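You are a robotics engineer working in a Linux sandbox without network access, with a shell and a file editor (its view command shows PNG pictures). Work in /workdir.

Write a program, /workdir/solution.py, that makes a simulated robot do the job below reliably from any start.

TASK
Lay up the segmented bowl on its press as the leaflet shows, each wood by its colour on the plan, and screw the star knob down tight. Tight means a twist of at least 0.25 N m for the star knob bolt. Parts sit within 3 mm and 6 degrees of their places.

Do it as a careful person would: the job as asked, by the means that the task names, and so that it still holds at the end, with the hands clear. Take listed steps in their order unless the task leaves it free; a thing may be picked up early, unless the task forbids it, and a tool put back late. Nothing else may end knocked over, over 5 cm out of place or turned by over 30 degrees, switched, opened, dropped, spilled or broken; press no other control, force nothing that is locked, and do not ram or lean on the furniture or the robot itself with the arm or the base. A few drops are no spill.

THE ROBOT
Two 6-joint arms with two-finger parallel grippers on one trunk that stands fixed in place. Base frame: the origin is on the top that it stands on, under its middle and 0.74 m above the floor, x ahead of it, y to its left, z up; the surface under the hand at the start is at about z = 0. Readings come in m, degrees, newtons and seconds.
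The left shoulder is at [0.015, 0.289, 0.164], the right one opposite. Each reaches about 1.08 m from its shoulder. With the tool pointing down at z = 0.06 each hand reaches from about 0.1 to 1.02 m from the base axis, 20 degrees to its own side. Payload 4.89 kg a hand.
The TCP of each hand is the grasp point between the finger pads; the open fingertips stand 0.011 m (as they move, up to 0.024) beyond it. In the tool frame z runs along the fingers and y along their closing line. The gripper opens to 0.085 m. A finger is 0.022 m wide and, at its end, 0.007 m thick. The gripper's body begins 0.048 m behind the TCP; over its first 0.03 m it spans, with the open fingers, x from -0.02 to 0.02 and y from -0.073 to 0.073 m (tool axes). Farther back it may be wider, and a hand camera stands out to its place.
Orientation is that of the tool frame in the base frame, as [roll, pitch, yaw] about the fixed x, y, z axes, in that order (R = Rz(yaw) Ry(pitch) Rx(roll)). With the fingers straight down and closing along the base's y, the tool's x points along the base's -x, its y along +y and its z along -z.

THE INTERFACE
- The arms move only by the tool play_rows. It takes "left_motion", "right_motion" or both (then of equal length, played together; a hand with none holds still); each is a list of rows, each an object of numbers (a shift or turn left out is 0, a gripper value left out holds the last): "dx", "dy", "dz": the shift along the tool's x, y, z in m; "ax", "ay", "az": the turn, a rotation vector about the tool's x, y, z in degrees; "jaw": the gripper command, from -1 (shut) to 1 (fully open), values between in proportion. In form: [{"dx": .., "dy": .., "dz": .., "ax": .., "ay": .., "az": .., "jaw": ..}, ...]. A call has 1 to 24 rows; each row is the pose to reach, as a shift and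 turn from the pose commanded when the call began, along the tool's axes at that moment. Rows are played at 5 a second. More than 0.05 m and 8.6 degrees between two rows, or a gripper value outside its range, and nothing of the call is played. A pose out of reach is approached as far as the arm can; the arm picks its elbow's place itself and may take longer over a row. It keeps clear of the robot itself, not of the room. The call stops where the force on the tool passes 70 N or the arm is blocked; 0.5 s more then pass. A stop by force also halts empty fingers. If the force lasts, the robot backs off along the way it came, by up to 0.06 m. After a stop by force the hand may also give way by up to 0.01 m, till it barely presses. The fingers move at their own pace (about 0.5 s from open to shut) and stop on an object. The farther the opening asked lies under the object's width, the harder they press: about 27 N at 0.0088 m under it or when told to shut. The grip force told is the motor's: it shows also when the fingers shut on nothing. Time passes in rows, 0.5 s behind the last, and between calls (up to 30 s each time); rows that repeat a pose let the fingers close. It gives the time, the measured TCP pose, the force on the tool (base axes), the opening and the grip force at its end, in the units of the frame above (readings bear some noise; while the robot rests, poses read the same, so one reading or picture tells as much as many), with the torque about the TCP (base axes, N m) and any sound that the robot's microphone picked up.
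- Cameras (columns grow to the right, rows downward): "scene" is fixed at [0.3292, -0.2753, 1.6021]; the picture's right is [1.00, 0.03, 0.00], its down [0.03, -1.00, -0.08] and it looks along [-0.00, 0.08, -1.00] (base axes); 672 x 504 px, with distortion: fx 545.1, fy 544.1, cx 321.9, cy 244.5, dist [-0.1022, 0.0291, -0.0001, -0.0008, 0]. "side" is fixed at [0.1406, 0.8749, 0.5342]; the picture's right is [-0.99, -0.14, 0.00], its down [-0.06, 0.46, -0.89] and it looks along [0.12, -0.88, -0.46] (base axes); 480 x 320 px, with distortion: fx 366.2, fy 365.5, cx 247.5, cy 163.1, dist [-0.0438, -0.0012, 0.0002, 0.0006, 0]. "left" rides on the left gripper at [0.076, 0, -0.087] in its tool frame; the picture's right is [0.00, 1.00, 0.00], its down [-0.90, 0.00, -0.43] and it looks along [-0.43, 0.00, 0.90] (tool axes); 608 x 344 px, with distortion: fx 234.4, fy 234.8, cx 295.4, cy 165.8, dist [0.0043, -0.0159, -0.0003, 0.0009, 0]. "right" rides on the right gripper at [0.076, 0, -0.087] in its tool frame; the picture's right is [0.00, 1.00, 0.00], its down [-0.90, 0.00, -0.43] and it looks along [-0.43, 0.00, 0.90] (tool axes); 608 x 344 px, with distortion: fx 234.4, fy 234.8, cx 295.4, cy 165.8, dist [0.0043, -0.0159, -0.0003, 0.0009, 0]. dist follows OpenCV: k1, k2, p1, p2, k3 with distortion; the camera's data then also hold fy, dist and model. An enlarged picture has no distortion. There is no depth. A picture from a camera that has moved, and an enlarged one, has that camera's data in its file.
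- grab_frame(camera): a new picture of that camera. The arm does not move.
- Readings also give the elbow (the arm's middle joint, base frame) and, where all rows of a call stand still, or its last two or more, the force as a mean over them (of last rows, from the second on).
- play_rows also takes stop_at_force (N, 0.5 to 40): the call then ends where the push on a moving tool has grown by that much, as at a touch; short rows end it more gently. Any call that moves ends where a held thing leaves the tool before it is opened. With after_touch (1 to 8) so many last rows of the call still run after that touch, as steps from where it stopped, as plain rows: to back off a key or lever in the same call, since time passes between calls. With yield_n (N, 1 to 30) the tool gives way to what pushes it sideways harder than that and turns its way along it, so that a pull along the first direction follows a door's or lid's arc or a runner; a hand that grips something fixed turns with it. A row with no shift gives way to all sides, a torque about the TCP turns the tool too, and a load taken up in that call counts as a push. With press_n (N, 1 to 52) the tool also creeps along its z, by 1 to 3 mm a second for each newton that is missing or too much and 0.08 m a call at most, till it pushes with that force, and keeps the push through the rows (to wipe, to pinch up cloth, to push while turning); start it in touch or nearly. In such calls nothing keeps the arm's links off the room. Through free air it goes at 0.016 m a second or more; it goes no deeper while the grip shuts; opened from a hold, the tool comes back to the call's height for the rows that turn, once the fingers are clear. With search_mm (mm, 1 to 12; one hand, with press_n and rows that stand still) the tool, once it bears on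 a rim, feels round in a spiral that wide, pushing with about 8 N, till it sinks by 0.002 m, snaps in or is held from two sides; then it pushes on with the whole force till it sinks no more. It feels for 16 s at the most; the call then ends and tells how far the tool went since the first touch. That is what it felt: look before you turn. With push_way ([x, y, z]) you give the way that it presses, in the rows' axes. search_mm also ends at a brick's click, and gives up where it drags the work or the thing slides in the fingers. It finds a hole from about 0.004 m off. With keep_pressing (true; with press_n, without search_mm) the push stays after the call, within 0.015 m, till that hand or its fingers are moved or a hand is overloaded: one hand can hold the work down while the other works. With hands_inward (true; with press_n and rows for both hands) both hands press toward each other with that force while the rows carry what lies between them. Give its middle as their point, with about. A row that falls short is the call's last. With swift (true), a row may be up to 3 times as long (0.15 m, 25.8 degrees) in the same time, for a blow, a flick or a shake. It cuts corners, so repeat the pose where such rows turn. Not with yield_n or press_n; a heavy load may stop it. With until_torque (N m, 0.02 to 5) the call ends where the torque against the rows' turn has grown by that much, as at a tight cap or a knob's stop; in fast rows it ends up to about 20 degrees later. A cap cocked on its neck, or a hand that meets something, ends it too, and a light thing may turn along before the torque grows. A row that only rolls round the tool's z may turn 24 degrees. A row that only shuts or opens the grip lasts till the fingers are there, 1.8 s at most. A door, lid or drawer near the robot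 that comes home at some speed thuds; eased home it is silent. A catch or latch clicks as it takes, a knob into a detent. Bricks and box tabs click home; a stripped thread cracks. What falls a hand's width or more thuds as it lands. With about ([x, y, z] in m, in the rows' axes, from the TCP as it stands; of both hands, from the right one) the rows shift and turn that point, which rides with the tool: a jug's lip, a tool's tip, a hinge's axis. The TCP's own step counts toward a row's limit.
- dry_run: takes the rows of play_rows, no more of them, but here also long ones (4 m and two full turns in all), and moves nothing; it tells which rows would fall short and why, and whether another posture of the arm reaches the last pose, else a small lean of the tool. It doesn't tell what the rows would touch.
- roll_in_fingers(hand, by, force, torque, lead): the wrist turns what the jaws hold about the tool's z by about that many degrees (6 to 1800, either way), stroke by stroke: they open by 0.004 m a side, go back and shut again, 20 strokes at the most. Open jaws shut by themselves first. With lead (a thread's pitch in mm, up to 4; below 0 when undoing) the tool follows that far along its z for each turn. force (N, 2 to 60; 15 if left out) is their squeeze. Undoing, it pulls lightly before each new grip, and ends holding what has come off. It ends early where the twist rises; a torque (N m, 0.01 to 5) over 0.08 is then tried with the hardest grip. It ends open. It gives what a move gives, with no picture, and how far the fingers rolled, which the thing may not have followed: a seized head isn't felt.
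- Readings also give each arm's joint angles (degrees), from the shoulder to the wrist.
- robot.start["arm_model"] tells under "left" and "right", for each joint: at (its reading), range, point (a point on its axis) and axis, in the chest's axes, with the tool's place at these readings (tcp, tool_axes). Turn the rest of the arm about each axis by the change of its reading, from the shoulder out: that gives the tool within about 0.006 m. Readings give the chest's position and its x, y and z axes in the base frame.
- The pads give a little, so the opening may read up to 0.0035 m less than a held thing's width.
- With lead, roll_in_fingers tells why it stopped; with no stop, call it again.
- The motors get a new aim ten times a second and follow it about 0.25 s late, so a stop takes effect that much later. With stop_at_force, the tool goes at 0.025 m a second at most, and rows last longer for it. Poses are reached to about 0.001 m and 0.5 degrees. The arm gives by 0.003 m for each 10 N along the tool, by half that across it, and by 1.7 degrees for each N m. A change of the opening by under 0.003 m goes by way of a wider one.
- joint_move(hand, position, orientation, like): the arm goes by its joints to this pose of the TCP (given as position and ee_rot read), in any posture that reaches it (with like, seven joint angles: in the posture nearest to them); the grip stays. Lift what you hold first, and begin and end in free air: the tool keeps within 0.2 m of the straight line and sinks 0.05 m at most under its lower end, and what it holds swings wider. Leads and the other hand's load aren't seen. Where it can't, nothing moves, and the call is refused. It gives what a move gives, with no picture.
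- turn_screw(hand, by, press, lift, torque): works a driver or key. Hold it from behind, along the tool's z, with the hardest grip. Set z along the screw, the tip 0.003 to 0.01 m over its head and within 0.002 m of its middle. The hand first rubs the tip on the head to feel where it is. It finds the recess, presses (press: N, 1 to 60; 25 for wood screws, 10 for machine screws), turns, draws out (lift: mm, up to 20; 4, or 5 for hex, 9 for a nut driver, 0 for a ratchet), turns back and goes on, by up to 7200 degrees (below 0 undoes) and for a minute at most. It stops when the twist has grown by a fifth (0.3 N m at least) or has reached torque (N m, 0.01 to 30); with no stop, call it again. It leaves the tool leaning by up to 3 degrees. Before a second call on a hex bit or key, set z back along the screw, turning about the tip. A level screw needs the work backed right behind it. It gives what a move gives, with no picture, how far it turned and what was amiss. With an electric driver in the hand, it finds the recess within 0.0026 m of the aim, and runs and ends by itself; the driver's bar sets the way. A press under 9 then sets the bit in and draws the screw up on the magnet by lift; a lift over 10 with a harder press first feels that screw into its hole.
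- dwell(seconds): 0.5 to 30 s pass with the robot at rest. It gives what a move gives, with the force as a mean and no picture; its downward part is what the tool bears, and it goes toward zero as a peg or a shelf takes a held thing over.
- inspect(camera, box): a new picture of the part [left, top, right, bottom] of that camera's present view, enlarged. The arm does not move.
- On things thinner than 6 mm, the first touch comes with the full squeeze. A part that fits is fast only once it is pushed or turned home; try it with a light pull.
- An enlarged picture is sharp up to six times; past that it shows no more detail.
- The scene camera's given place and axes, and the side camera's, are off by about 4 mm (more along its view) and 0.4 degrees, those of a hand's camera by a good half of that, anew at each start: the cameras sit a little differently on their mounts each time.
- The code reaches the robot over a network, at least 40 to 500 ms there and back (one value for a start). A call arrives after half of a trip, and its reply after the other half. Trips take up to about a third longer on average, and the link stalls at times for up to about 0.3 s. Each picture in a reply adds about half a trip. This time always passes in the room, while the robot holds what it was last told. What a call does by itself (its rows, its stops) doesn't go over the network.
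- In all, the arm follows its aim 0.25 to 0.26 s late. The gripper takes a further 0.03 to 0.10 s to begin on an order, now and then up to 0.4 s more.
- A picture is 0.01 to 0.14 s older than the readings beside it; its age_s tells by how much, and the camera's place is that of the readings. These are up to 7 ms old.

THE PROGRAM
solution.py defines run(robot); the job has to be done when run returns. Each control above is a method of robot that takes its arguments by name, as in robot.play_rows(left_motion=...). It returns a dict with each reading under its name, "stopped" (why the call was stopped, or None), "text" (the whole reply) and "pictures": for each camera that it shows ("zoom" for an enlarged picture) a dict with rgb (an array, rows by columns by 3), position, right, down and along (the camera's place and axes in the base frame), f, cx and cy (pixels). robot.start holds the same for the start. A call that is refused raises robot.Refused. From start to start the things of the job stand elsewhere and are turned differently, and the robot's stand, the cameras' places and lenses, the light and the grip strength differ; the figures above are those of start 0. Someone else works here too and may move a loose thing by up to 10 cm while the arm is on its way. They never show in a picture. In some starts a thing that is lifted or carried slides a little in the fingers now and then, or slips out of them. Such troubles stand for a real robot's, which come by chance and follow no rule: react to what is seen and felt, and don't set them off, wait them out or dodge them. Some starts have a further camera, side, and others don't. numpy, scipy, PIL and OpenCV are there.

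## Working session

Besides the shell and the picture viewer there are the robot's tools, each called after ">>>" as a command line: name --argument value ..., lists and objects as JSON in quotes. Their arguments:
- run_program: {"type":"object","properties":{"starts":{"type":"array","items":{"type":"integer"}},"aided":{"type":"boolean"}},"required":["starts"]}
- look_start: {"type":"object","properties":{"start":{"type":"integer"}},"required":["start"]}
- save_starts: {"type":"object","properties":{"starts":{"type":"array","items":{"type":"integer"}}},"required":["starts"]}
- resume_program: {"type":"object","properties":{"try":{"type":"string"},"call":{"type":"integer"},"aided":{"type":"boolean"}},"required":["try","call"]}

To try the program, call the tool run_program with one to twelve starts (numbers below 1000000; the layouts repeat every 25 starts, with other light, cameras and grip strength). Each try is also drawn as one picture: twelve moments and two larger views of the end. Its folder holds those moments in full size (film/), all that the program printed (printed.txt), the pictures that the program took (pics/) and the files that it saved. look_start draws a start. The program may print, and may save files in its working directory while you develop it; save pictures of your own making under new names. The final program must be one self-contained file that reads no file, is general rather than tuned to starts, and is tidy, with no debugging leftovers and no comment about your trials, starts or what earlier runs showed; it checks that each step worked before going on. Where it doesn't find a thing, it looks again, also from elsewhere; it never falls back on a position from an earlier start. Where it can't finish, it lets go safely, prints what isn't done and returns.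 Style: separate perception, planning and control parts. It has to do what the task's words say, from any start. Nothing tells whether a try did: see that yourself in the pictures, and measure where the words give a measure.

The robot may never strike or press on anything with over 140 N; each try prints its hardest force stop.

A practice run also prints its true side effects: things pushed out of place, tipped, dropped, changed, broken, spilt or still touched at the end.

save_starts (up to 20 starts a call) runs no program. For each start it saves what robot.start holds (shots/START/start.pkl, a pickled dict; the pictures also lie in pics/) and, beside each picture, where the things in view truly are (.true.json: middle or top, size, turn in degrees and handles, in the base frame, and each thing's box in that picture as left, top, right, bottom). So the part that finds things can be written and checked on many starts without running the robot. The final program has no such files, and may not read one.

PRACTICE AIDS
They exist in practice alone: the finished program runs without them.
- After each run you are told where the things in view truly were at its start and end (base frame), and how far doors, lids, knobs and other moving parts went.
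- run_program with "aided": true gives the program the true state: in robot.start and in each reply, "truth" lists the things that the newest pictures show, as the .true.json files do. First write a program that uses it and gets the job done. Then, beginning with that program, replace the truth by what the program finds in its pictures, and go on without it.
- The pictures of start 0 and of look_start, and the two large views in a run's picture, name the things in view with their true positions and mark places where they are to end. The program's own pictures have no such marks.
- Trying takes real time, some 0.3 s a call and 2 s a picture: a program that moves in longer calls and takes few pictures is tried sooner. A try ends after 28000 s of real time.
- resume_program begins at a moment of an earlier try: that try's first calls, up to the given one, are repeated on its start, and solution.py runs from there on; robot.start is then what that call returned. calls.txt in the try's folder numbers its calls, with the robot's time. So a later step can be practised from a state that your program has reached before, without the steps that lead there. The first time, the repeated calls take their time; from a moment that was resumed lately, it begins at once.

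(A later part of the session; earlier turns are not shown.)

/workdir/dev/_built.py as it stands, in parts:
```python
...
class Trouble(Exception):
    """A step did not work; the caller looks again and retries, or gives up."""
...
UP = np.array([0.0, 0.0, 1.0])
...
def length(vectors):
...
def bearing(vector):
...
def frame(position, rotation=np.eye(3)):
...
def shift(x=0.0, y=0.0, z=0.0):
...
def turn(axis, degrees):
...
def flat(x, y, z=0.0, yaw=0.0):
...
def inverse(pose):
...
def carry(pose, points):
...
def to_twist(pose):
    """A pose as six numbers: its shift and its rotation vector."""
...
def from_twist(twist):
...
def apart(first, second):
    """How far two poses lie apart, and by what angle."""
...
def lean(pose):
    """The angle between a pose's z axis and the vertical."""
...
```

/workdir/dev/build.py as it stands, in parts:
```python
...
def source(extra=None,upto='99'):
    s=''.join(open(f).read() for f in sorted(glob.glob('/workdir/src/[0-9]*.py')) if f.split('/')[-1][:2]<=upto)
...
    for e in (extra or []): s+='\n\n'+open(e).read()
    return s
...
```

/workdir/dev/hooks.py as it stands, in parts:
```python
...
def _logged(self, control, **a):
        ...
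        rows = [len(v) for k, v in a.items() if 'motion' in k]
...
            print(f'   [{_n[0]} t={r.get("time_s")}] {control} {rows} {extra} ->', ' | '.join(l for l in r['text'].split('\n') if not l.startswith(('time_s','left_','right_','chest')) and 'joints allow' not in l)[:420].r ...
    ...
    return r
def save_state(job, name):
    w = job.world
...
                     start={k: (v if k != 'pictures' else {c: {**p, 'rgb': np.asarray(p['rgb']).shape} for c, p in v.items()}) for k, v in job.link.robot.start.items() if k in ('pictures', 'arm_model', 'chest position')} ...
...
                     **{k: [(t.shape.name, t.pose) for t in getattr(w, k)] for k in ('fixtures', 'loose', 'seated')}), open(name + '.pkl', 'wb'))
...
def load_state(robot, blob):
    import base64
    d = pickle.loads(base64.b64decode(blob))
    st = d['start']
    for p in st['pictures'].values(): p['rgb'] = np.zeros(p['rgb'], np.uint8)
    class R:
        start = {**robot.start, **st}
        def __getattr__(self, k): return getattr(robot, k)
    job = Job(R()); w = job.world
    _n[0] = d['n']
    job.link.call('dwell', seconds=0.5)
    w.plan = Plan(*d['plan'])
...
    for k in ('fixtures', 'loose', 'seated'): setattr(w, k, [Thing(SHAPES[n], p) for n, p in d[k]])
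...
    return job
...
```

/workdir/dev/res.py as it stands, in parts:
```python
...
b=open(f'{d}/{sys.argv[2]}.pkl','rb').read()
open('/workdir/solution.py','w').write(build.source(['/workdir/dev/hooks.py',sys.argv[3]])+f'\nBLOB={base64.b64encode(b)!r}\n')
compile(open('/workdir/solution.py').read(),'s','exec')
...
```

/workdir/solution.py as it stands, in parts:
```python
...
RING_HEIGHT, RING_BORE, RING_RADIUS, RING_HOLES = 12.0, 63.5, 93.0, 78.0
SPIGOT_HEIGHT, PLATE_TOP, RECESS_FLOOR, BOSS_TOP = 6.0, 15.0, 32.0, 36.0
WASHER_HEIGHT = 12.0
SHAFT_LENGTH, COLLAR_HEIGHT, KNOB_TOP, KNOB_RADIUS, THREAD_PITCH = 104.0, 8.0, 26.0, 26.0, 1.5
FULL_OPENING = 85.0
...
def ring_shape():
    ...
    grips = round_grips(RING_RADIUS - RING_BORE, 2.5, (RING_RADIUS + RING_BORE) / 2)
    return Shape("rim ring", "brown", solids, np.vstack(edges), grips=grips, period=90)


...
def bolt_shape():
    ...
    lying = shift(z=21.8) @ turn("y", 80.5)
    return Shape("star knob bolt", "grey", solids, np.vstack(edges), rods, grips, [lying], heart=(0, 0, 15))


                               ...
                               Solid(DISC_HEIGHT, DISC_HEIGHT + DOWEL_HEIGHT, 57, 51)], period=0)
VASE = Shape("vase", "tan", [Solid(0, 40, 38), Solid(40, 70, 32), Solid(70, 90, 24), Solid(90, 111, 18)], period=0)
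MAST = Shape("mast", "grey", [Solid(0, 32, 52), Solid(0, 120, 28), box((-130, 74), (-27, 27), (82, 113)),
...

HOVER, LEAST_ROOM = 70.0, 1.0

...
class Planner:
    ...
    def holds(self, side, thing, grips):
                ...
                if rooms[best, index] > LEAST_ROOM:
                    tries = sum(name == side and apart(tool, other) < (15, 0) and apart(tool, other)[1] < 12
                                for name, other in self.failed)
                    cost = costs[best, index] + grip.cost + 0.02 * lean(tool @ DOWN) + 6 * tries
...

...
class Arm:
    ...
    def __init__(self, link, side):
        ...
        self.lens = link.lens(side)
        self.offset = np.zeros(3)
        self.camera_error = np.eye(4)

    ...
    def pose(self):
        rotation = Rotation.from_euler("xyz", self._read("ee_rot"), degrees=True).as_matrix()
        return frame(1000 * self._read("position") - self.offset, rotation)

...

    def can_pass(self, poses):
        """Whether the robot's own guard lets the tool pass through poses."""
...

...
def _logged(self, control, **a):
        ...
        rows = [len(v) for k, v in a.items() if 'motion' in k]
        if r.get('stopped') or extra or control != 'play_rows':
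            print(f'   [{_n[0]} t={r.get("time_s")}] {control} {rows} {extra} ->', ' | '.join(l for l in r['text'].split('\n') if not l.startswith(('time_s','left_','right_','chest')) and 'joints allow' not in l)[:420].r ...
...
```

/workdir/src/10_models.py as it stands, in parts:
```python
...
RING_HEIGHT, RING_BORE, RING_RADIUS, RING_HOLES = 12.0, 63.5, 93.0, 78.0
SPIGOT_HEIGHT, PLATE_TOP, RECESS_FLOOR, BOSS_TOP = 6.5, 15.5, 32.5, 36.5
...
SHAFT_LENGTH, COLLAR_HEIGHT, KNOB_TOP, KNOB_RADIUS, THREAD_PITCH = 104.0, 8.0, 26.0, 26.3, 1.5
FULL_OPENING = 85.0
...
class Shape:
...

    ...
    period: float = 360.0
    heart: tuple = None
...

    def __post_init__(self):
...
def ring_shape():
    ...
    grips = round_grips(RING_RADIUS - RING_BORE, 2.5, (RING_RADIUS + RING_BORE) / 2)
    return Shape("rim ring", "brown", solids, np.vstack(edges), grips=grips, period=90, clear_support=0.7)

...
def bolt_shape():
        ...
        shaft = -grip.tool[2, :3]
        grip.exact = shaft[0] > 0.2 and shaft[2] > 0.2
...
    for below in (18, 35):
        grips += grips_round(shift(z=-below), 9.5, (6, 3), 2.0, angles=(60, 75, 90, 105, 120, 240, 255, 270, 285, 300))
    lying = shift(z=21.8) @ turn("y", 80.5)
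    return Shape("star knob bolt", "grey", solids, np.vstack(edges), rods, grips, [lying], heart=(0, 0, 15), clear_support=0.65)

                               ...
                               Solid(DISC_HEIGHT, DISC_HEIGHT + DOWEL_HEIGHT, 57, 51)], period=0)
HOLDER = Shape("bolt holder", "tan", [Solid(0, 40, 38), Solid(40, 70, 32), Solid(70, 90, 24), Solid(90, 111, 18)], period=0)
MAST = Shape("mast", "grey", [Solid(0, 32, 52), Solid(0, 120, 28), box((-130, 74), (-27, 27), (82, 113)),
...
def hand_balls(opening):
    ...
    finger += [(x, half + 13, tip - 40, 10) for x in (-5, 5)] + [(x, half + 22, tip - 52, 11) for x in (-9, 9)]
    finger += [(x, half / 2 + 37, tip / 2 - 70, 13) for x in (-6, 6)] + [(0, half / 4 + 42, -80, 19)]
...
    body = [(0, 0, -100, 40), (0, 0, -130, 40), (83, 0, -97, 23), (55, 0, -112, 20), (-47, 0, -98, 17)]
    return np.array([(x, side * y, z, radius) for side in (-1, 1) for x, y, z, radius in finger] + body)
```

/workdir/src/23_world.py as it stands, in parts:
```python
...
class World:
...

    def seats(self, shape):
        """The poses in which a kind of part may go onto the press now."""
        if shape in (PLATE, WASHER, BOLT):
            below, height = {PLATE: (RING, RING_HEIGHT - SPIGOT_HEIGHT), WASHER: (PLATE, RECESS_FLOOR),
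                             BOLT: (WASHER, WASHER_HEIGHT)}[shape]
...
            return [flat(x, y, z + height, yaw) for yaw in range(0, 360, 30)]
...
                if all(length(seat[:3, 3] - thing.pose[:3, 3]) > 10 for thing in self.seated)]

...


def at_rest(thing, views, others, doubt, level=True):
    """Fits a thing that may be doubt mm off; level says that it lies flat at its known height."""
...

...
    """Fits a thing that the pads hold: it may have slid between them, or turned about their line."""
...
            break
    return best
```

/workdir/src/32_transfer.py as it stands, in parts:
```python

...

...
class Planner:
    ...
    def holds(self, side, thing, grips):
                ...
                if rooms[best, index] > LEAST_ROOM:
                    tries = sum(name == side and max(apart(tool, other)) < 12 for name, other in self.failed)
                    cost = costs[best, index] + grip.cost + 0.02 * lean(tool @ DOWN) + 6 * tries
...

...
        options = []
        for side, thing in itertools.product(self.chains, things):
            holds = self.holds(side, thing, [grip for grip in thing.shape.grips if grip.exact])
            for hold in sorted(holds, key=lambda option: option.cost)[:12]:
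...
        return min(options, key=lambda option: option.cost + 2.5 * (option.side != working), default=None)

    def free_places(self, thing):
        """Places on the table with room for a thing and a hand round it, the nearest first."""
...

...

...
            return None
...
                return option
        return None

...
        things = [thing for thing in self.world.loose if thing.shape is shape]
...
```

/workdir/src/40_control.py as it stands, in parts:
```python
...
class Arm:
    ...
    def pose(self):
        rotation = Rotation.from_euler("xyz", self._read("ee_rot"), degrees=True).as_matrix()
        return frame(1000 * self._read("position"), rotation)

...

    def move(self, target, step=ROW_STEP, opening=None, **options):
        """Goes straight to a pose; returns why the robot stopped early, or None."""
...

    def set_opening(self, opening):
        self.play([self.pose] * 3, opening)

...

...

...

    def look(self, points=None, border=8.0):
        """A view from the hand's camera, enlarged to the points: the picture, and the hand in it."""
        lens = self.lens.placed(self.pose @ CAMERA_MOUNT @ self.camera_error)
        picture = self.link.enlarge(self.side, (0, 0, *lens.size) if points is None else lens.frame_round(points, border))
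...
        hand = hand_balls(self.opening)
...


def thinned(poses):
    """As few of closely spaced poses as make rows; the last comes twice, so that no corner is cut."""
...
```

```bash
cd /workdir; python - <<'EOF'
p='/workdir/src/10_models.py';s=open(p).read()
s=s.replace("BOSS_TOP = 6.0, 15.0, 32.0, 36.0","BOSS_TOP = 6.5, 15.5, 32.5, 36.5").replace("WASHER_HEIGHT = 12.0","WASHER_HEIGHT = 12.7")
s=s.replace('''        grip.exact = shaft[0] > 0.2 and shaft[2] > 0.2
''','''        grip.exact = shaft[0] > 0.2 and shaft[2] > 0.2
        grip.cost += 5 * max(0.0, shaft[0] - 0.72)
''')
s=s.replace("KNOB_RADIUS, THREAD_PITCH = 104.0, 8.0, 26.0, 26.0, 1.5","KNOB_RADIUS, THREAD_PITCH = 104.0, 8.0, 26.0, 26.3, 1.5")
s=s.replace('''+ [(0, half / 4 + 42, -80, 19)]
''','''+ [(0, half / 4 + 42, -80, 19)]
    finger += [(x, 12 + (half + 2) * share, tip * share - 62 + 22 * share, 8) for x in (-12, 0, 12) for share in (0.2, 0.55)]
''')
s=s.replace('VASE = Shape("vase"','HOLDER = Shape("bolt holder"')
open(p,'w').write(s)
for f in ('22_finder','23_world'):
    p=f'/workdir/src/{f}.py';s=open(p).read();open(p,'w').write(s.replace('VASE','HOLDER'))

p='/workdir/src/23_world.py';s=open(p).read()
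a=s.index('    def seats(self');b=s.index('def at_rest')
s=s[:a]+'''    def seats(self, shape):
        """The poses in which a kind of part may go onto the press now."""
        if shape in (PLATE, WASHER, BOLT):
            below, height = {PLATE: (RING, RING_HEIGHT - SPIGOT_HEIGHT), WASHER: (PLATE, RECESS_FLOOR),
                             BOLT: (WASHER, WASHER_HEIGHT)}[shape]
            x, y, z = (self.plan.seats(RING)[0] if below is RING else self.on_press(below).pose)[:3, 3]
            return [flat(x, y, z + height, yaw) for yaw in range(0, 360, 30)]
        return [seat for seat in self.plan.seats(shape)
                if all(length(seat[:3, 3] - thing.pose[:3, 3]) > 10 for thing in self.seated)]

    def note_seated(self, thing):
        self.loose.remove(thing)
        self.seated.append(thing)


'''+s[b:]
a=s.index('def in_hand')
s=s[:a]+'''def in_hand(thing, views, others, tool):
    """Fits a thing that the pads hold: it may have slid between them, or turned about their line."""
    slides = sorted(itertools.product((0, -6, 6), (0, 6, 12), (0, -12, 12)), key=length)
    best = thing, 0.0
    for sideways, down, swing in slides:
        guess = Thing(thing.shape, tool @ shift(sideways, 0, down) @ turn("y", swing) @ inverse(tool) @ thing.pose)
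        fit = refine(guess, views, (3.0, 0.8, 3.0, 1.5, 5.0, 1.5), (4.0, 2.0, 1.0, 0.6), others, tool)
        best = max(best, fit, key=lambda candidate: candidate[1])
        if best[1] > thing.shape.clear_support:
            break
    return best
'''
open(p,'w').write(s)
p='/workdir/src/10_models.py';s=open(p).read()
s=s.replace("    heart: tuple = None\n","    heart: tuple = None\n    clear_support: float = 0.8\n")
s=s.replace("grips=grips, period=90)","grips=grips, period=90, clear_support=0.7)").replace("heart=(0, 0, 15))","heart=(0, 0, 15), clear_support=0.65)")
open(p,'w').write(s)

p='/workdir/src/32_transfer.py';s=open(p).read()
a=s.index('    def onto_press');b=s.index('    def free_places')
s=s[:a]+'''    def onto_press(self, things, working):
        """The best way to take one of some things of a kind straight to a seat, or None."""
        options = []
        for side, thing in itertools.product(self.chains, things):
            holds = self.holds(side, thing, [grip for grip in thing.shape.grips if grip.exact])
            for hold in sorted(holds, key=lambda option: option.cost)[:12]:
                options += self.deliveries(hold, self.world.seats(thing.shape))
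        return min(options, key=lambda option: option.cost + 2.5 * (option.side != working), default=None)

'''+s[b:]
s+='''
    def _cost_from(self, option):
        """What it would cost to take a thing to the press from where an option sets it down."""
        thing, pose = option.thing, option.thing.pose
        thing.pose = option.target
        onward = self.onto_press([thing], option.side)
        thing.pose = pose
        return math.inf if onward is None else onward.cost

    def aside(self, thing, needed):
        """The best way to move a thing to a free place: if it is needed, so that it can go on from there."""
        holds = [hold for side in self.chains for hold in self.holds(side, thing, thing.shape.grips)]
        if not holds:
            return None
        holds = sorted(holds, key=lambda hold: hold.cost)[:16]
        for option in self.onto_table(holds, thing.shape.rests[:1])[:40:4]:
            if not needed or self._cost_from(option) < EASY:
                return option
        return None

    def next_transfer(self, shape, working):
        """The next step towards seating a part of a kind, and whether it ends at the seat."""
        things = [thing for thing in self.world.loose if thing.shape is shape]
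        direct = self.onto_press(things, working)
        if direct is not None and direct.cost < EASY:
            return direct, True
        detours = [option for option in (self.aside(thing, True) for thing in things) if option is not None]
        detour = min(detours, key=lambda option: option.cost, default=None)
        if direct is not None and (detour is None or direct.cost < detour.cost + 3):
            return direct, True
        neighbours = [other for other in self.world.loose if other.shape in COUNTS and other not in things]
        neighbours.sort(key=lambda other: min(other.distance(thing.centre) for thing in things))
        for other in neighbours[:3]:
            detour = detour or self.aside(other, False)
        if detour is None:
            raise Trouble(f"there is no way to take the {shape.name}")
        return detour, False
'''
s=s.replace("HOVER, LEAST_ROOM = 70.0, 1.0","HOVER, LEAST_ROOM, EASY = 70.0, 1.0, 10.0")
s=s.replace('''sum(name == side and apart(tool, other) < (15, 0) and apart(tool, other)[1] < 12
                                for name, other in self.failed)''','''sum(name == side and max(apart(tool, other)) < 12 for name, other in self.failed)''')
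open(p,'w').write(s)

p='/workdir/src/40_control.py';s=open(p).read()
s=s.replace("        self.offset = np.zeros(3)\n","").replace(' - self.offset, rotation',', rotation')
a=s.index('    def can_pass');b=s.index('    def move(')
s=s[:a]+s[b:]
a=s.index('    def set_opening');b=s.index('def thinned')
s=s[:a]+'''    def set_opening(self, opening):
        self.play([self.pose] * 3, opening)

    def close_gently(self, width):
        """Shuts the fingers step by step on something fixed, so that they do not strike it."""
        rows = [{"jaw": 2 * opening / FULL_OPENING - 1} for opening in width + np.array([6, 2, -2, -6, -10, -10.0])]
        self.link.call("play_rows", **{f"{self.side}_motion": rows})

    def roll(self, degrees, step, **options):
        """Turns the hand about the tool's z; returns why the robot stopped early, or None."""
        count = math.ceil(abs(degrees) / step)
        rows = [{"az": float(degrees * (row + 1) / count)} for row in range(count)]
        return self.link.call("play_rows", **{f"{self.side}_motion": rows}, **options)["stopped"]

    def push_down(self, newtons, **options):
        way = [float(value) for value in -self.pose[2, :3]]
        return self.play([self.pose] * 5, press_n=newtons, push_way=way, **options)

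    def look(self, points=None, border=8.0):
        """A view from the hand's camera, enlarged to the points: the picture, and the hand in it."""
        lens = self.lens.placed(self.pose @ CAMERA_MOUNT @ self.camera_error)
        picture = self.link.enlarge(self.side, (0, 0, *lens.size) if points is None else lens.frame_round(points, border))
        tool = frame(self.pose[:3, 3], (picture.pose @ inverse(CAMERA_MOUNT))[:3, :3])
        hand = hand_balls(self.opening)
        return picture.placed(tool @ CAMERA_MOUNT @ self.camera_error), np.c_[carry(tool, hand[:, :3]), hand[:, 3]]


'''+s[b:]
open(p,'w').write(s)
EOF
cat > src/50_job.py <<'EOF'


# ======================================================================================
# The job
# ======================================================================================

# yaw and tilt of the tool, and its distance from the middle of the plan
CALIBRATION_VIEWS = ((0, 0, 130), (90, 20, 100), (180, 0, 110), (-90, -15, 170), (-150, 20, 150), (45, -20, 100))
GOOD_SUPPORT = 0.6
# how far above its seat each part first engages; the bolt's thread keeps it above its own
ENGAGEMENT = {PLATE: SPIGOT_HEIGHT, WASHER: BOSS_TOP - RECESS_FLOOR, BOLT: SHAFT_LENGTH}
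THREAD_TRAVEL, TIGHT_TWIST = 8.0, 0.5
MOST_TROUBLES_IN_A_ROW, MOST_TRANSFERS = 8, 80


class Job:
    def __init__(self, robot):
        self.link = Link(robot)
        self.arms = {side: Arm(self.link, side) for side in ("left", "right")}
        self.world = World([arm.chain.shoulder for arm in self.arms.values()])
        self.planner = Planner(self.world, {side: arm.chain for side, arm in self.arms.items()})
        self.scene_error = np.eye(4)
        self.working = None
        self.load, self.held = None, None
        self.ready = self.tight = False

    @property
    def arm(self):
        return self.arms[self.working]

    # ---- Getting about

    def go(self, arm, goal, opening=None):
        """Brings an arm through free air to joint angles, or to a tool pose."""
        joints = goal if goal.ndim == 1 else arm.chain.joints(goal)[0]
        if np.isnan(joints).any():
            raise Trouble(f"a pose is out of the {arm.side} arm's reach")
        other = next(other for other in self.arms.values() if other is not arm)
        space = self.planner.space(arm.side, max(arm.opening, opening or 0), self.load, self.held, other.balls)
        arm.travel(space, joints, opening)

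    def feel_to(self, tool, force=8.0):
        """Moves the working hand slowly to a pose at which it should meet nothing."""
        stopped = self.arm.move(tool, stop_at_force=force)
        if stopped or apart(self.arm.pose, tool)[0] > 6:
            raise Trouble(f"the {self.working} hand did not get to its place: {stopped or 'it fell short'}")

    def park(self):
        for arm in self.arms.values():
            if np.abs(arm.joints - PARKED).max() > 4:
                self.go(arm, PARKED)
        self.working = None

    def call_up(self, side):
        """Lets an arm work, with the other one out of its way."""
        if self.working != side:
            self.park()
        self.working = side

    # ---- Looking

    def overview(self):
        """A top view of the whole table from the scene camera, and the robot's balls."""
        self.park()
        tiles = [tile.placed(self.scene_error @ tile.pose) for tile in self.link.tiles("scene", 3)]
        return top_view(tiles, (-100, 850), (-750, 600), 1.0), np.vstack([arm.balls for arm in self.arms.values()])

    def calibrate(self, plan):
        """Measures the plan with the working hand's camera, and with it how that camera is mounted."""
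        arm, views = self.arm, []
        middle = plan.pose[:3, 3] + PLAN_HEIGHT * UP
        tools = np.array([frame(middle) @ turn("z", yaw) @ turn("y", tilt) @ DOWN @ shift(z=-distance)
                          for yaw, tilt, distance in CALIBRATION_VIEWS])
        tools = tools[self.planner.space(arm.side, arm.opening).room_along(tools) > TRAVEL_MARGIN]
        for tool in tools[np.argsort(arm.chain.joints(tools)[:, 5])]:
            self.go(arm, tool)
            views.append(arm.look(circle(middle, PRESS_RADIUS, 16)[:, :3], 20))
        things = self.world.things()
        plan = fit_plan(plan, views, things, np.zeros(6), (18, 10, 5))[0]
        plan, error, support = fit_plan(plan, views, things, (4, 4, 4, 0.5, 0.5, 0.5), (7, 4, 2, 1))
        if len(views) < 3 or support < GOOD_SUPPORT:
            raise Trouble(f"the {arm.side} camera does not make out the plan")
        arm.camera_error = arm.camera_error @ error
        return plan

    def get_ready(self):
        """Finds everything, and makes the three cameras agree on where the press is."""
        view, balls = self.overview()
        self.world.find_fixtures(view, balls)
        self.world.find_loose(view, balls, 18)
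        plans = []
        for side in ("right", "left"):
            self.call_up(side)
            plans.append(self.calibrate(self.world.plan))
        pose = plans[0].pose @ from_twist(to_twist(inverse(plans[0].pose) @ plans[1].pose) / 2)
        correction = pose @ inverse(self.world.plan.pose)
        self.scene_error, view = correction @ self.scene_error, view.placed(correction @ view.pose)
        self.world.find_fixtures(view, balls)
        self.world.plan.pose = pose
        self.world.find_loose(view, balls, 8)
        self.ready = True

    def survey(self):
        self.world.find_loose(*self.overview(), 8)

    def measure(self, thing, doubt, level=True):
        """Brings the pose of a thing that rests up to date, from where the hand is."""
        view = self.arm.look(carry(thing.pose, thing.shape.corners), doubt + 6)
        fitted, support = at_rest(thing, [view], self.world.near(thing), doubt, level)
        if support < GOOD_SUPPORT:
            raise Trouble(f"the {thing.shape.name} is not where it was")
        thing.pose = fitted.pose

    def measure_load(self):
        """Brings the pose of the thing in the hand up to date."""
        thing, tool = self.load, self.arm.pose
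        thing.pose = tool @ self.held
        view = self.arm.look(carry(thing.pose, thing.shape.corners), 12)
        fitted, support = in_hand(thing, [view], self.world.near(thing), tool)
        if support < GOOD_SUPPORT:
            raise Trouble(f"the {thing.shape.name} is not seen in the hand")
        thing.pose, self.held = fitted.pose, inverse(tool) @ fitted.pose

    # ---- Handling

    def pick(self, transfer):
        arm, thing, grip = self.arm, transfer.thing, transfer.grip
        self.go(arm, thing.pose @ grip.tool @ shift(z=-HOVER), transfer.opening)
        for back, doubt in ((32.0, 6.0), (0.0, 1.5)):
            self.measure(thing, doubt)
            tool = thing.pose @ grip.tool
            self.feel_to(tool @ shift(z=-back))
            arm.settle(tool @ shift(z=-back), 0.8, 2)
        arm.set_opening(0)
        if not -5.5 < arm.opening - grip.width < 4:
            arm.set_opening(transfer.opening)
            raise Trouble(f"the fingers did not close on the {thing.shape.name}")
        self.load, self.held = thing, inverse(grip.tool)
        lifted = shift(z=10) @ tool
        stopped = arm.play([lifted, *straight(lifted, shift(z=10) @ tool @ shift(z=10 - HOVER), 30, ROW_SWING)])
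        if stopped:
            raise Trouble(f"lifting the {thing.shape.name}: {stopped}")

    def release(self):
        """Lets go of the load where it is and draws the hand back."""
        arm, thing = self.arm, self.load
        thing.pose = arm.pose @ self.held
        arm.set_opening(arm.opening + 11)
        self.load = self.held = None
        arm.move(arm.pose @ shift(z=-HOVER))

    def tool_for(self, pose):
        return pose @ inverse(self.held)

    def set_down(self, target):
        """Sets the load down on the table."""
        self.go(self.arm, self.tool_for(shift(z=45) @ target))
        self.measure_load()
        self.arm.move(self.tool_for(shift(z=-4) @ target), stop_at_force=4)
        self.release()

    def line_up(self, seat, height):
        """Brings the load from its waiting height to one just above its seat; wedges come in from outside."""
        if self.load.shape in SEGMENTS:
            self.feel_to(self.tool_for(seat @ shift(0, 3, 35)))
            self.feel_to(self.tool_for(seat @ shift(0, 3, height + 1)))
        self.feel_to(self.tool_for(seat @ shift(z=height)))

    def lower(self, seat, search):
        """Lowers the load onto its seat; returns whether it got there."""
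        arm, shape = self.arm, self.load.shape
        slack = THREAD_TRAVEL + 1.5 if shape is BOLT else 1.6

        def height():
            return (arm.pose @ self.held)[2, 3] - seat[2, 3]

        if shape is BOLT:
            through_plate = seat @ shift(z=SHAFT_LENGTH - WASHER_HEIGHT - RECESS_FLOOR - 5)
            seat = frame((*self.world.plan.pose[:2, 3], seat[2, 3]), seat[:3, :3])
            ways = [through_plate, seat @ shift(z=25), seat @ shift(z=-2)]
        else:
            ways = [seat @ shift(z=-2.5)]
        for pose in ways:
            stopped = arm.move(self.tool_for(pose), 12, stop_at_force=10)
            if stopped and "force" not in stopped:
                raise Trouble(f"lowering the {shape.name}: {stopped}")
            if stopped and height() > slack:
                arm.push_down(15, **({"search_mm": 3} if search else {}))
        print("lowered", to_twist(inverse(seat) @ arm.pose @ self.held), arm.force) #DEV
        return height() < slack

    def seat(self, seat):
        """Fits the load onto the press and checks that it sits there."""
        thing, shape = self.load, self.load.shape
        self.go(self.arm, self.tool_for(shift(z=waiting_height(shape)) @ seat))
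        self.measure_load()
        if shape not in (*SEGMENTS, RING):
            seat = seat @ turn("z", to_twist(inverse(seat) @ thing.pose)[5])
        entry = ENGAGEMENT.get(shape, DOWEL_HEIGHT) + 3
        self.line_up(seat, entry)
        for attempt in range(3):
            self.measure_load()
            self.arm.settle(self.tool_for(seat @ shift(z=entry)), 0.5)
            if self.lower(seat, attempt > 0):
                break
            self.arm.move(shift(z=entry + seat[2, 3] - (self.arm.pose @ self.held)[2, 3]) @ self.arm.pose, 12)
        else:
            self.arm.move(shift(z=waiting_height(shape) - entry) @ self.arm.pose, 12)
            raise Trouble(f"the {shape.name} does not go onto its seat")
        self.release()
        if shape is not BOLT:
            self.measure(thing, 3.0, level=False)
            print("SEATED", to_twist(inverse(seat) @ thing.pose)) #DEV
            distance, angle = apart(thing.pose, seat)
            if distance > 2.8 or angle > 4:
                raise Trouble(f"the {shape.name} does not sit in its place")
        self.world.note_seated(thing)

    def transfer_next(self, shape):
        if not any(thing.shape is shape for thing in self.world.loose):
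            raise Trouble(f"no {shape.name} is in sight")
        transfer, final = self.planner.next_transfer(shape, self.working)
        print("==", transfer.thing.shape.name, transfer.side, final, transfer.thing.pose[:3, 3], transfer.gap, round(transfer.cost, 1), round(lean(transfer.thing.pose @ transfer.grip.tool @ DOWN)), transfer.grip.width) #DEV
        self.call_up(transfer.side)
        self.planner.failed.append((transfer.side, transfer.thing.pose @ transfer.grip.tool))
        self.pick(transfer)
        if final:
            self.seat(transfer.target)
        else:
            self.set_down(transfer.target)
        self.planner.failed.pop()

    # ---- The star knob

    def over_knob(self, height):
        """The working hand's pose, set upright on the press's axis with the TCP at a height."""
        return flat(*self.world.plan.pose[:2, 3], height, bearing(-self.arm.pose[:3, 0])) @ DOWN

    def feel_knob(self):
        """Touches the knob with shut fingers; returns how far its collar stands above the washer."""
        down_top = self.world.on_press(WASHER).pose[2, 3] + WASHER_HEIGHT + KNOB_TOP
        above = self.over_knob(down_top + 50)
        self.feel_to(above)
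        self.arm.set_opening(0)
        self.arm.move(self.over_knob(down_top + fingertip(0) - 6), stop_at_force=4)
        gap = self.arm.pose[2, 3] - fingertip(0) - down_top
        self.arm.move(above)
        return gap, down_top

    def twist_tight(self):
        """Turns on in small steps until the twist, which chatters, is high enough on average."""
        twists = []
        while len(twists) < 30 and self.arm.joints[5] < JOINT_HIGH[5]:
            self.arm.roll(2, 2)
            twists.append(self.arm.torque[2])
            if len(twists) >= 5 and np.mean(twists[-5:]) > TIGHT_TWIST:
                print("twists", np.array(twists)) #DEV
                return True
        print("twists not", np.array(twists)) #DEV
        return False

    def tighten(self):
        self.call_up(self.working or "right")
        arm, bolt = self.arm, self.world.on_press(BOLT)
        tools = np.array([flat(*bolt.pose[:2, 3], bolt.pose[2, 3] + 100, yaw) @ DOWN for yaw in range(0, 360, 15)])
        self.go(arm, tools[np.nanargmin(np.abs(arm.chain.joints(tools)[:, 5]))])
        gap, down_top = self.feel_knob()
        print("knob gap", gap) #DEV
        if not -3 < gap < THREAD_TRAVEL + 6:
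            raise Trouble("the star knob is not where it should stand")
        width, turned = 2 * KNOB_RADIUS, 0.0
        arm.set_opening(width + 12)
        for _ in range(12):
            arm.roll(-150 - arm.joints[5], 23.5)
            grip = self.over_knob(down_top + max(0.0, gap - THREAD_PITCH * turned / 360) - 15 + fingertip(width))
            self.feel_to(grip)
            arm.settle(grip, 0.5)
            arm.close_gently(width)
            if not width - 6 < arm.opening < width + 4:
                raise Trouble("the fingers did not close on the star knob")
            start = arm.joints[5]
            resists = arm.roll(120, 8, until_torque=0.2) or arm.roll(120, 8, until_torque=0.2)
            tight = resists and self.twist_tight()
            turned += arm.joints[5] - start
            arm.set_opening(width + 12)
            if tight:
                break
        gap = self.feel_knob()[0]
        print("turned", turned, "knob gap", gap) #DEV
        if not tight or gap > 2.5:
            raise Trouble(f"the star knob is not down tight; its collar stands {gap:.1f} mm above the washer")
        self.tight = True

    # ---- The whole

    def recover(self):
        """Frees the working hand after a trouble and looks at the table again."""
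        if self.working:
            arm = self.arm
            if self.load and arm.opening > 4:
                hold = Transfer(arm.side, self.load, Grip(inverse(self.held), arm.opening, 0.0, False), 5.0, 0.0)
                self.load.pose = arm.pose @ self.held
                options = self.planner.onto_table([hold], self.load.shape.rests)
                if options:
                    self.set_down(options[0].target)
            self.load = self.held = None
            arm.move(arm.pose @ shift(z=-40), stop_at_force=15)
        if self.ready:
            self.survey()

    def next_step(self):
        """What is to be done next, in the leaflet's order; None when all is done."""
        if not self.ready:
            return self.get_ready
        for shape, count in COUNTS.items():
            if self.world.count(shape) < count:
                return lambda: self.transfer_next(shape)
        return None if self.tight else self.tighten

    def carry_out(self):
        troubles = 0
        for _ in range(MOST_TRANSFERS):
            step = self.next_step()
            if step is None or troubles > MOST_TROUBLES_IN_A_ROW:
                break
            try:
                if troubles:
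                    self.recover()
                step()
                troubles = 0
            except Trouble as trouble:
                print(f"trouble: {trouble}")
                troubles += 1
        self.park()
        print("done" if self.tight else "not done")


def run(robot):
    Job(robot).carry_out()
EOF
python - <<'EOF'
p='/workdir/dev/hooks.py';s=open(p).read()
a=s.index('def save_state')
s=s[:a]+'''def save_state(job, name):
    w = job.world
    pickle.dump(dict(cam={s: a.camera_error for s, a in job.arms.items()}, scene=job.scene_error, plan=(w.plan.pose, w.plan.red_at), working=job.working, n=_n[0],
                     start={k: (v if k != 'pictures' else {c: {**p, 'rgb': np.asarray(p['rgb']).shape} for c, p in v.items()}) for k, v in job.link.robot.start.items() if k in ('pictures', 'arm_model', 'chest position')},
                     load=job.load and w.loose.index(job.load), held=job.held,
                     **{k: [(t.shape.name, t.pose) for t in getattr(w, k)] for k in ('fixtures', 'loose', 'seated')}), open(name + '.pkl', 'wb'))
SHAPES = {s.name: s for s in (*COUNTS, HOLDER, LEAFLET, PRESS, UNSEEN, MAST, ROOM, ARM_BASE)}
def load_state(robot, blob):
    import base64
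    d = pickle.loads(base64.b64decode(blob))
    st = d['start']
    for p in st['pictures'].values(): p['rgb'] = np.zeros(p['rgb'], np.uint8)
    class R:
        start = {**robot.start, **st}
        def __getattr__(self, k): return getattr(robot, k)
    job = Job(R()); w = job.world
    _n[0] = d['n']
    job.link.call('dwell', seconds=0.5)
    w.plan = Plan(*d['plan'])
    for s, a in job.arms.items(): a.camera_error = d['cam'][s]
    job.scene_error, job.working, job.ready = d['scene'], d['working'], True
    for k in ('fixtures', 'loose', 'seated'): setattr(w, k, [Thing(SHAPES[n], p) for n, p in d[k]])
    if d['held'] is not None: job.load, job.held = w.loose[d['load']], d['held']
    return job
def _wrap(name):
    f = getattr(Job, name)
    def g(self, *a, **k):
        if self.ready:
            save_state(self, f'state{_n[0]:04d}'); print(f'-- {name} after call {_n[0]} t={self.link.reading["time_s"]} real={_time.time() - _t0:.0f} cpu={_time.process_time():.0f}')
        return f(self, *a, **k)
    setattr(Job, name, g)
_t0 = _time.time()
for _name in ('transfer_next', 'recover', 'tighten'): _wrap(_name)
_find_loose = World.find_loose
def _fl(self, view, balls, doubt):
    _find_loose(self, view, balls, doubt)
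    print('   survey', _n[0], 'missing', [s.name for s in self.missing()], 'low', [(t.shape.name, round(getattr(t, 'score', 1), 2)) for t in self.loose if getattr(t, 'score', 1) < 0.6])
    im = view.rgb.copy()
    for o in self.loose + self.fixtures:
        cv2.drawContours(im, cv2.findContours(silhouette(view, o).astype(np.uint8), cv2.RETR_LIST, cv2.CHAIN_APPROX_NONE)[0], -1, (255, 0, 255), 1)
    cv2.imwrite(f'survey{_n[0]:04d}.jpg', im[..., ::-1])
    pickle.dump(((cv2.imencode('.png', view.rgb)[1], view.pose, view.focal, view.centre), balls), open(f'survey{_n[0]:04d}.pkl', 'wb'))
World.find_loose = _fl
_run = run
def run(robot):
    try: _run(robot)
    except Exception:
        print(traceback.format_exc()); raise
    finally:
        print('END real', round(_time.time() - _t0), 'cpu', round(_time.process_time()))
'''
s=s.replace("if r.get('stopped') or extra or control != 'play_rows':","if r.get('stopped') or control != 'play_rows' or any('sound' in k or 'hear' in k for k in r) or 'press_n' in a:")
open(p,'w').write(s)
p='/workdir/dev/build.py';s=open(p).read()
s=s.replace("    for e in (extra or [])","    if not extra and __name__=='__main__': s=''.join(l for l in s.splitlines(True) if '#DEV' not in l)\n    for e in (extra or [])")
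open(p,'w').write(s)
EOF
cd dev; cat > p1.py <<'EOF'
# offline: plan the whole job on the saved surveys
from S import *
import sys,f1
for s in map(int,sys.argv[1:]):
    v,balls,known=f1.load(s);t0=time.time()
    sh=[k.pose[:3,3]+(0,0,164) for k in known[1:]]
    w=World(sh);w.find_fixtures(v,balls);w.find_loose(v,balls,14)
    P=Planner(w,{'left':Chain(sh[0]),'right':Chain(sh[1])});side='left';out=[]
    for shape,n in COUNTS.items():
        while w.count(shape)<n and len(out)<30:
            try: tr,final=P.next_transfer(shape,side)
            except Trouble as e: out.append(str(e));break
            side=tr.side;out.append(f"{side[0]}{tr.cost:.0f}"+('' if final else f"[{tr.thing.shape.name} {tr.thing.pose[:2,3].round()} w{tr.grip.width:.0f} t{lean(tr.thing.pose@tr.grip.tool@DOWN):.0f}]"))
            tr.thing.pose=tr.target
            if final:w.note_seated(tr.thing)
    print(s,round(time.time()-t0),[x.name for x in w.missing()],' '.join(out),flush=True)
EOF
python p1.py 0 2 3 4 5 7 & python p1.py 9 10 11 12 15 19; wait
```

```text
9 22 [] l3 l3 l4 r4 r4 r4 r5 r6 r3 r4 r4 l4 l4 l4 l6 l4 l6 l3 l6 r9[star knob bolt [ 280. -144.] w10 t5] r6
0 24 [] l3 l4 l4 r5 r4 r4 r4 r4 r4 r4 r4 r4 r4 r4 r4 r5 r6 r4 r6 r5
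10 22 [] l4 l4 l4 r4 r4 r4 r4 r5 r3 r4 r4 r5 r4 r4 r4 l4 l6 l3 l6 l7
2 22 [] l4 l4 l4 r4 r4 r4 r4 r5[short brown segment [193. 379.] w28 t15] r5 r3 r4 r4 r5 r4 r4 r4 r5 r6 l3 l6 l7
11 29 [] l4 l4 r3 l5[short cream segment [264. 529.] w28 t15] l5 l4 l4 r4 r6[short brown segment [186. 402.] w59 t15] r4 r3 r4 r4 l4 l3 l4 l4 l4 l6 l3 l6 l5
12 21 [] l3 l4 r4 r4 r4 r4 r4 r5 r4 r4 r4 r8 r4 r4 r4 l4 l6 r2 r6 l7
3 66 [] l3 l4 l4 r4 r4 r4 r4 r4 r4 r5 r6 r4 r4 r4 r4 r5 r6 l3[star knob bolt [ 397. -284.] w53 t5] l3[star knob bolt [ 483. -311.] w53 t5] l3[star knob bolt [ 483. -311.] w53 t5] l3[star knob bolt [ 483. -311.] w53 t5] l3[star knob bolt [ 483. -311.] w53 t5] l3[star knob bolt [ 483. -311.] w53 t5] l3[star knob bolt [ 483. -311.] w53 t5] l3[star knob bolt [ 483. -311.] w53 t5] l3[star knob bolt [ 483. -311.] w53 t5] l3[star knob bolt [ 483. -311.] w53 t5] l3[star knob bolt [ 483. -311.] w53 t5] l3[star knob bolt [ 483. -311.] w53 t5] l3[star knob bolt [ 483. -311.] w53 t5]
15 28 [] l3 l4 l5 r5 r4 r4 r4 r5 r4 r4 r4 r6 r4 r4 r4 r5 r6 r3 r9[washer [ 188. -487.] w32 t30] r8 there is no way to take the star knob bolt
4 24 [] l3 l4 r4 r5 r4 r4 r4 r3[short brown segment [288. 373.] w28 t0] r5 r3 r4 r4 r5 r4 r4 r4 l4 l6 l3 l6 l6
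19 59 [] l3 l3 r4 r5 r4 r4 r4 l5 l3 l3 l4 l4 l4 l4 l4 l4 l6 l4[washer [ 181. -209.] w32 t0] l4[washer [ 240. -180.] w32 t0] l4[washer [ 240. -180.] w32 t0] l4[washer [ 240. -180.] w32 t0] l4[washer [ 240. -180.] w32 t0] l4[washer [ 240. -180.] w32 t0] l4[washer [ 240. -180.] w32 t0] l4[washer [ 240. -180.] w32 t0] l4[washer [ 240. -180.] w32 t0] l4[washer [ 240. -180.] w32 t0] l4[washer [ 240. -180.] w32 t0] l4[washer [ 240. -180.] w32 t0] l4[washer [ 240. -180.] w32 t0]
5 60 [] l4 l4 r4 r5[short cream segment [94. 30.] w28 t30] r4 r4 r4 r4 r4 r3 r4 r4 l4 l4 l4 l4 l4 l6 l4[washer [ 159. -256.] w32 t0] l4[washer [ 240. -330.] w32 t0] l4[washer [ 240. -330.] w32 t0] l4[washer [ 240. -330.] w32 t0] l4[washer [ 240. -330.] w32 t0] l4[washer [ 240. -330.] w32 t0] l4[washer [ 240. -330.] w32 t0] l4[washer [ 240. -330.] w32 t0] l4[washer [ 240. -330.] w32 t0] l4[washer [ 240. -330.] w32 t0] l4[washer [ 240. -330.] w32 t0] l4[washer [ 240. -330.] w32 t0]
7 63 [] l4 l4 r4 r5 r4 r4 r4 r6 r4 r4 r4 l4 l4 l4 l4 l4 l6 l3[star knob bolt [ 195. -230.] w53 t5] l3[star knob bolt [ 417. -311.] w53 t5] l3[star knob bolt [ 417. -311.] w53 t5] l3[star knob bolt [ 417. -311.] w53 t5] l3[star knob bolt [ 417. -311.] w53 t5] l3[star knob bolt [ 417. -311.] w53 t5] l3[star knob bolt [ 417. -311.] w53 t5] l3[star knob bolt [ 417. -311.] w53 t5] l3[star knob bolt [ 417. -311.] w53 t5] l3[star knob bolt [ 417. -311.] w53 t5] l3[star knob bolt [ 417. -311.] w53 t5] l3[star knob bolt [ 417. -311.] w53 t5] l3[star knob bolt [ 417. -311.] w53 t5]
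```

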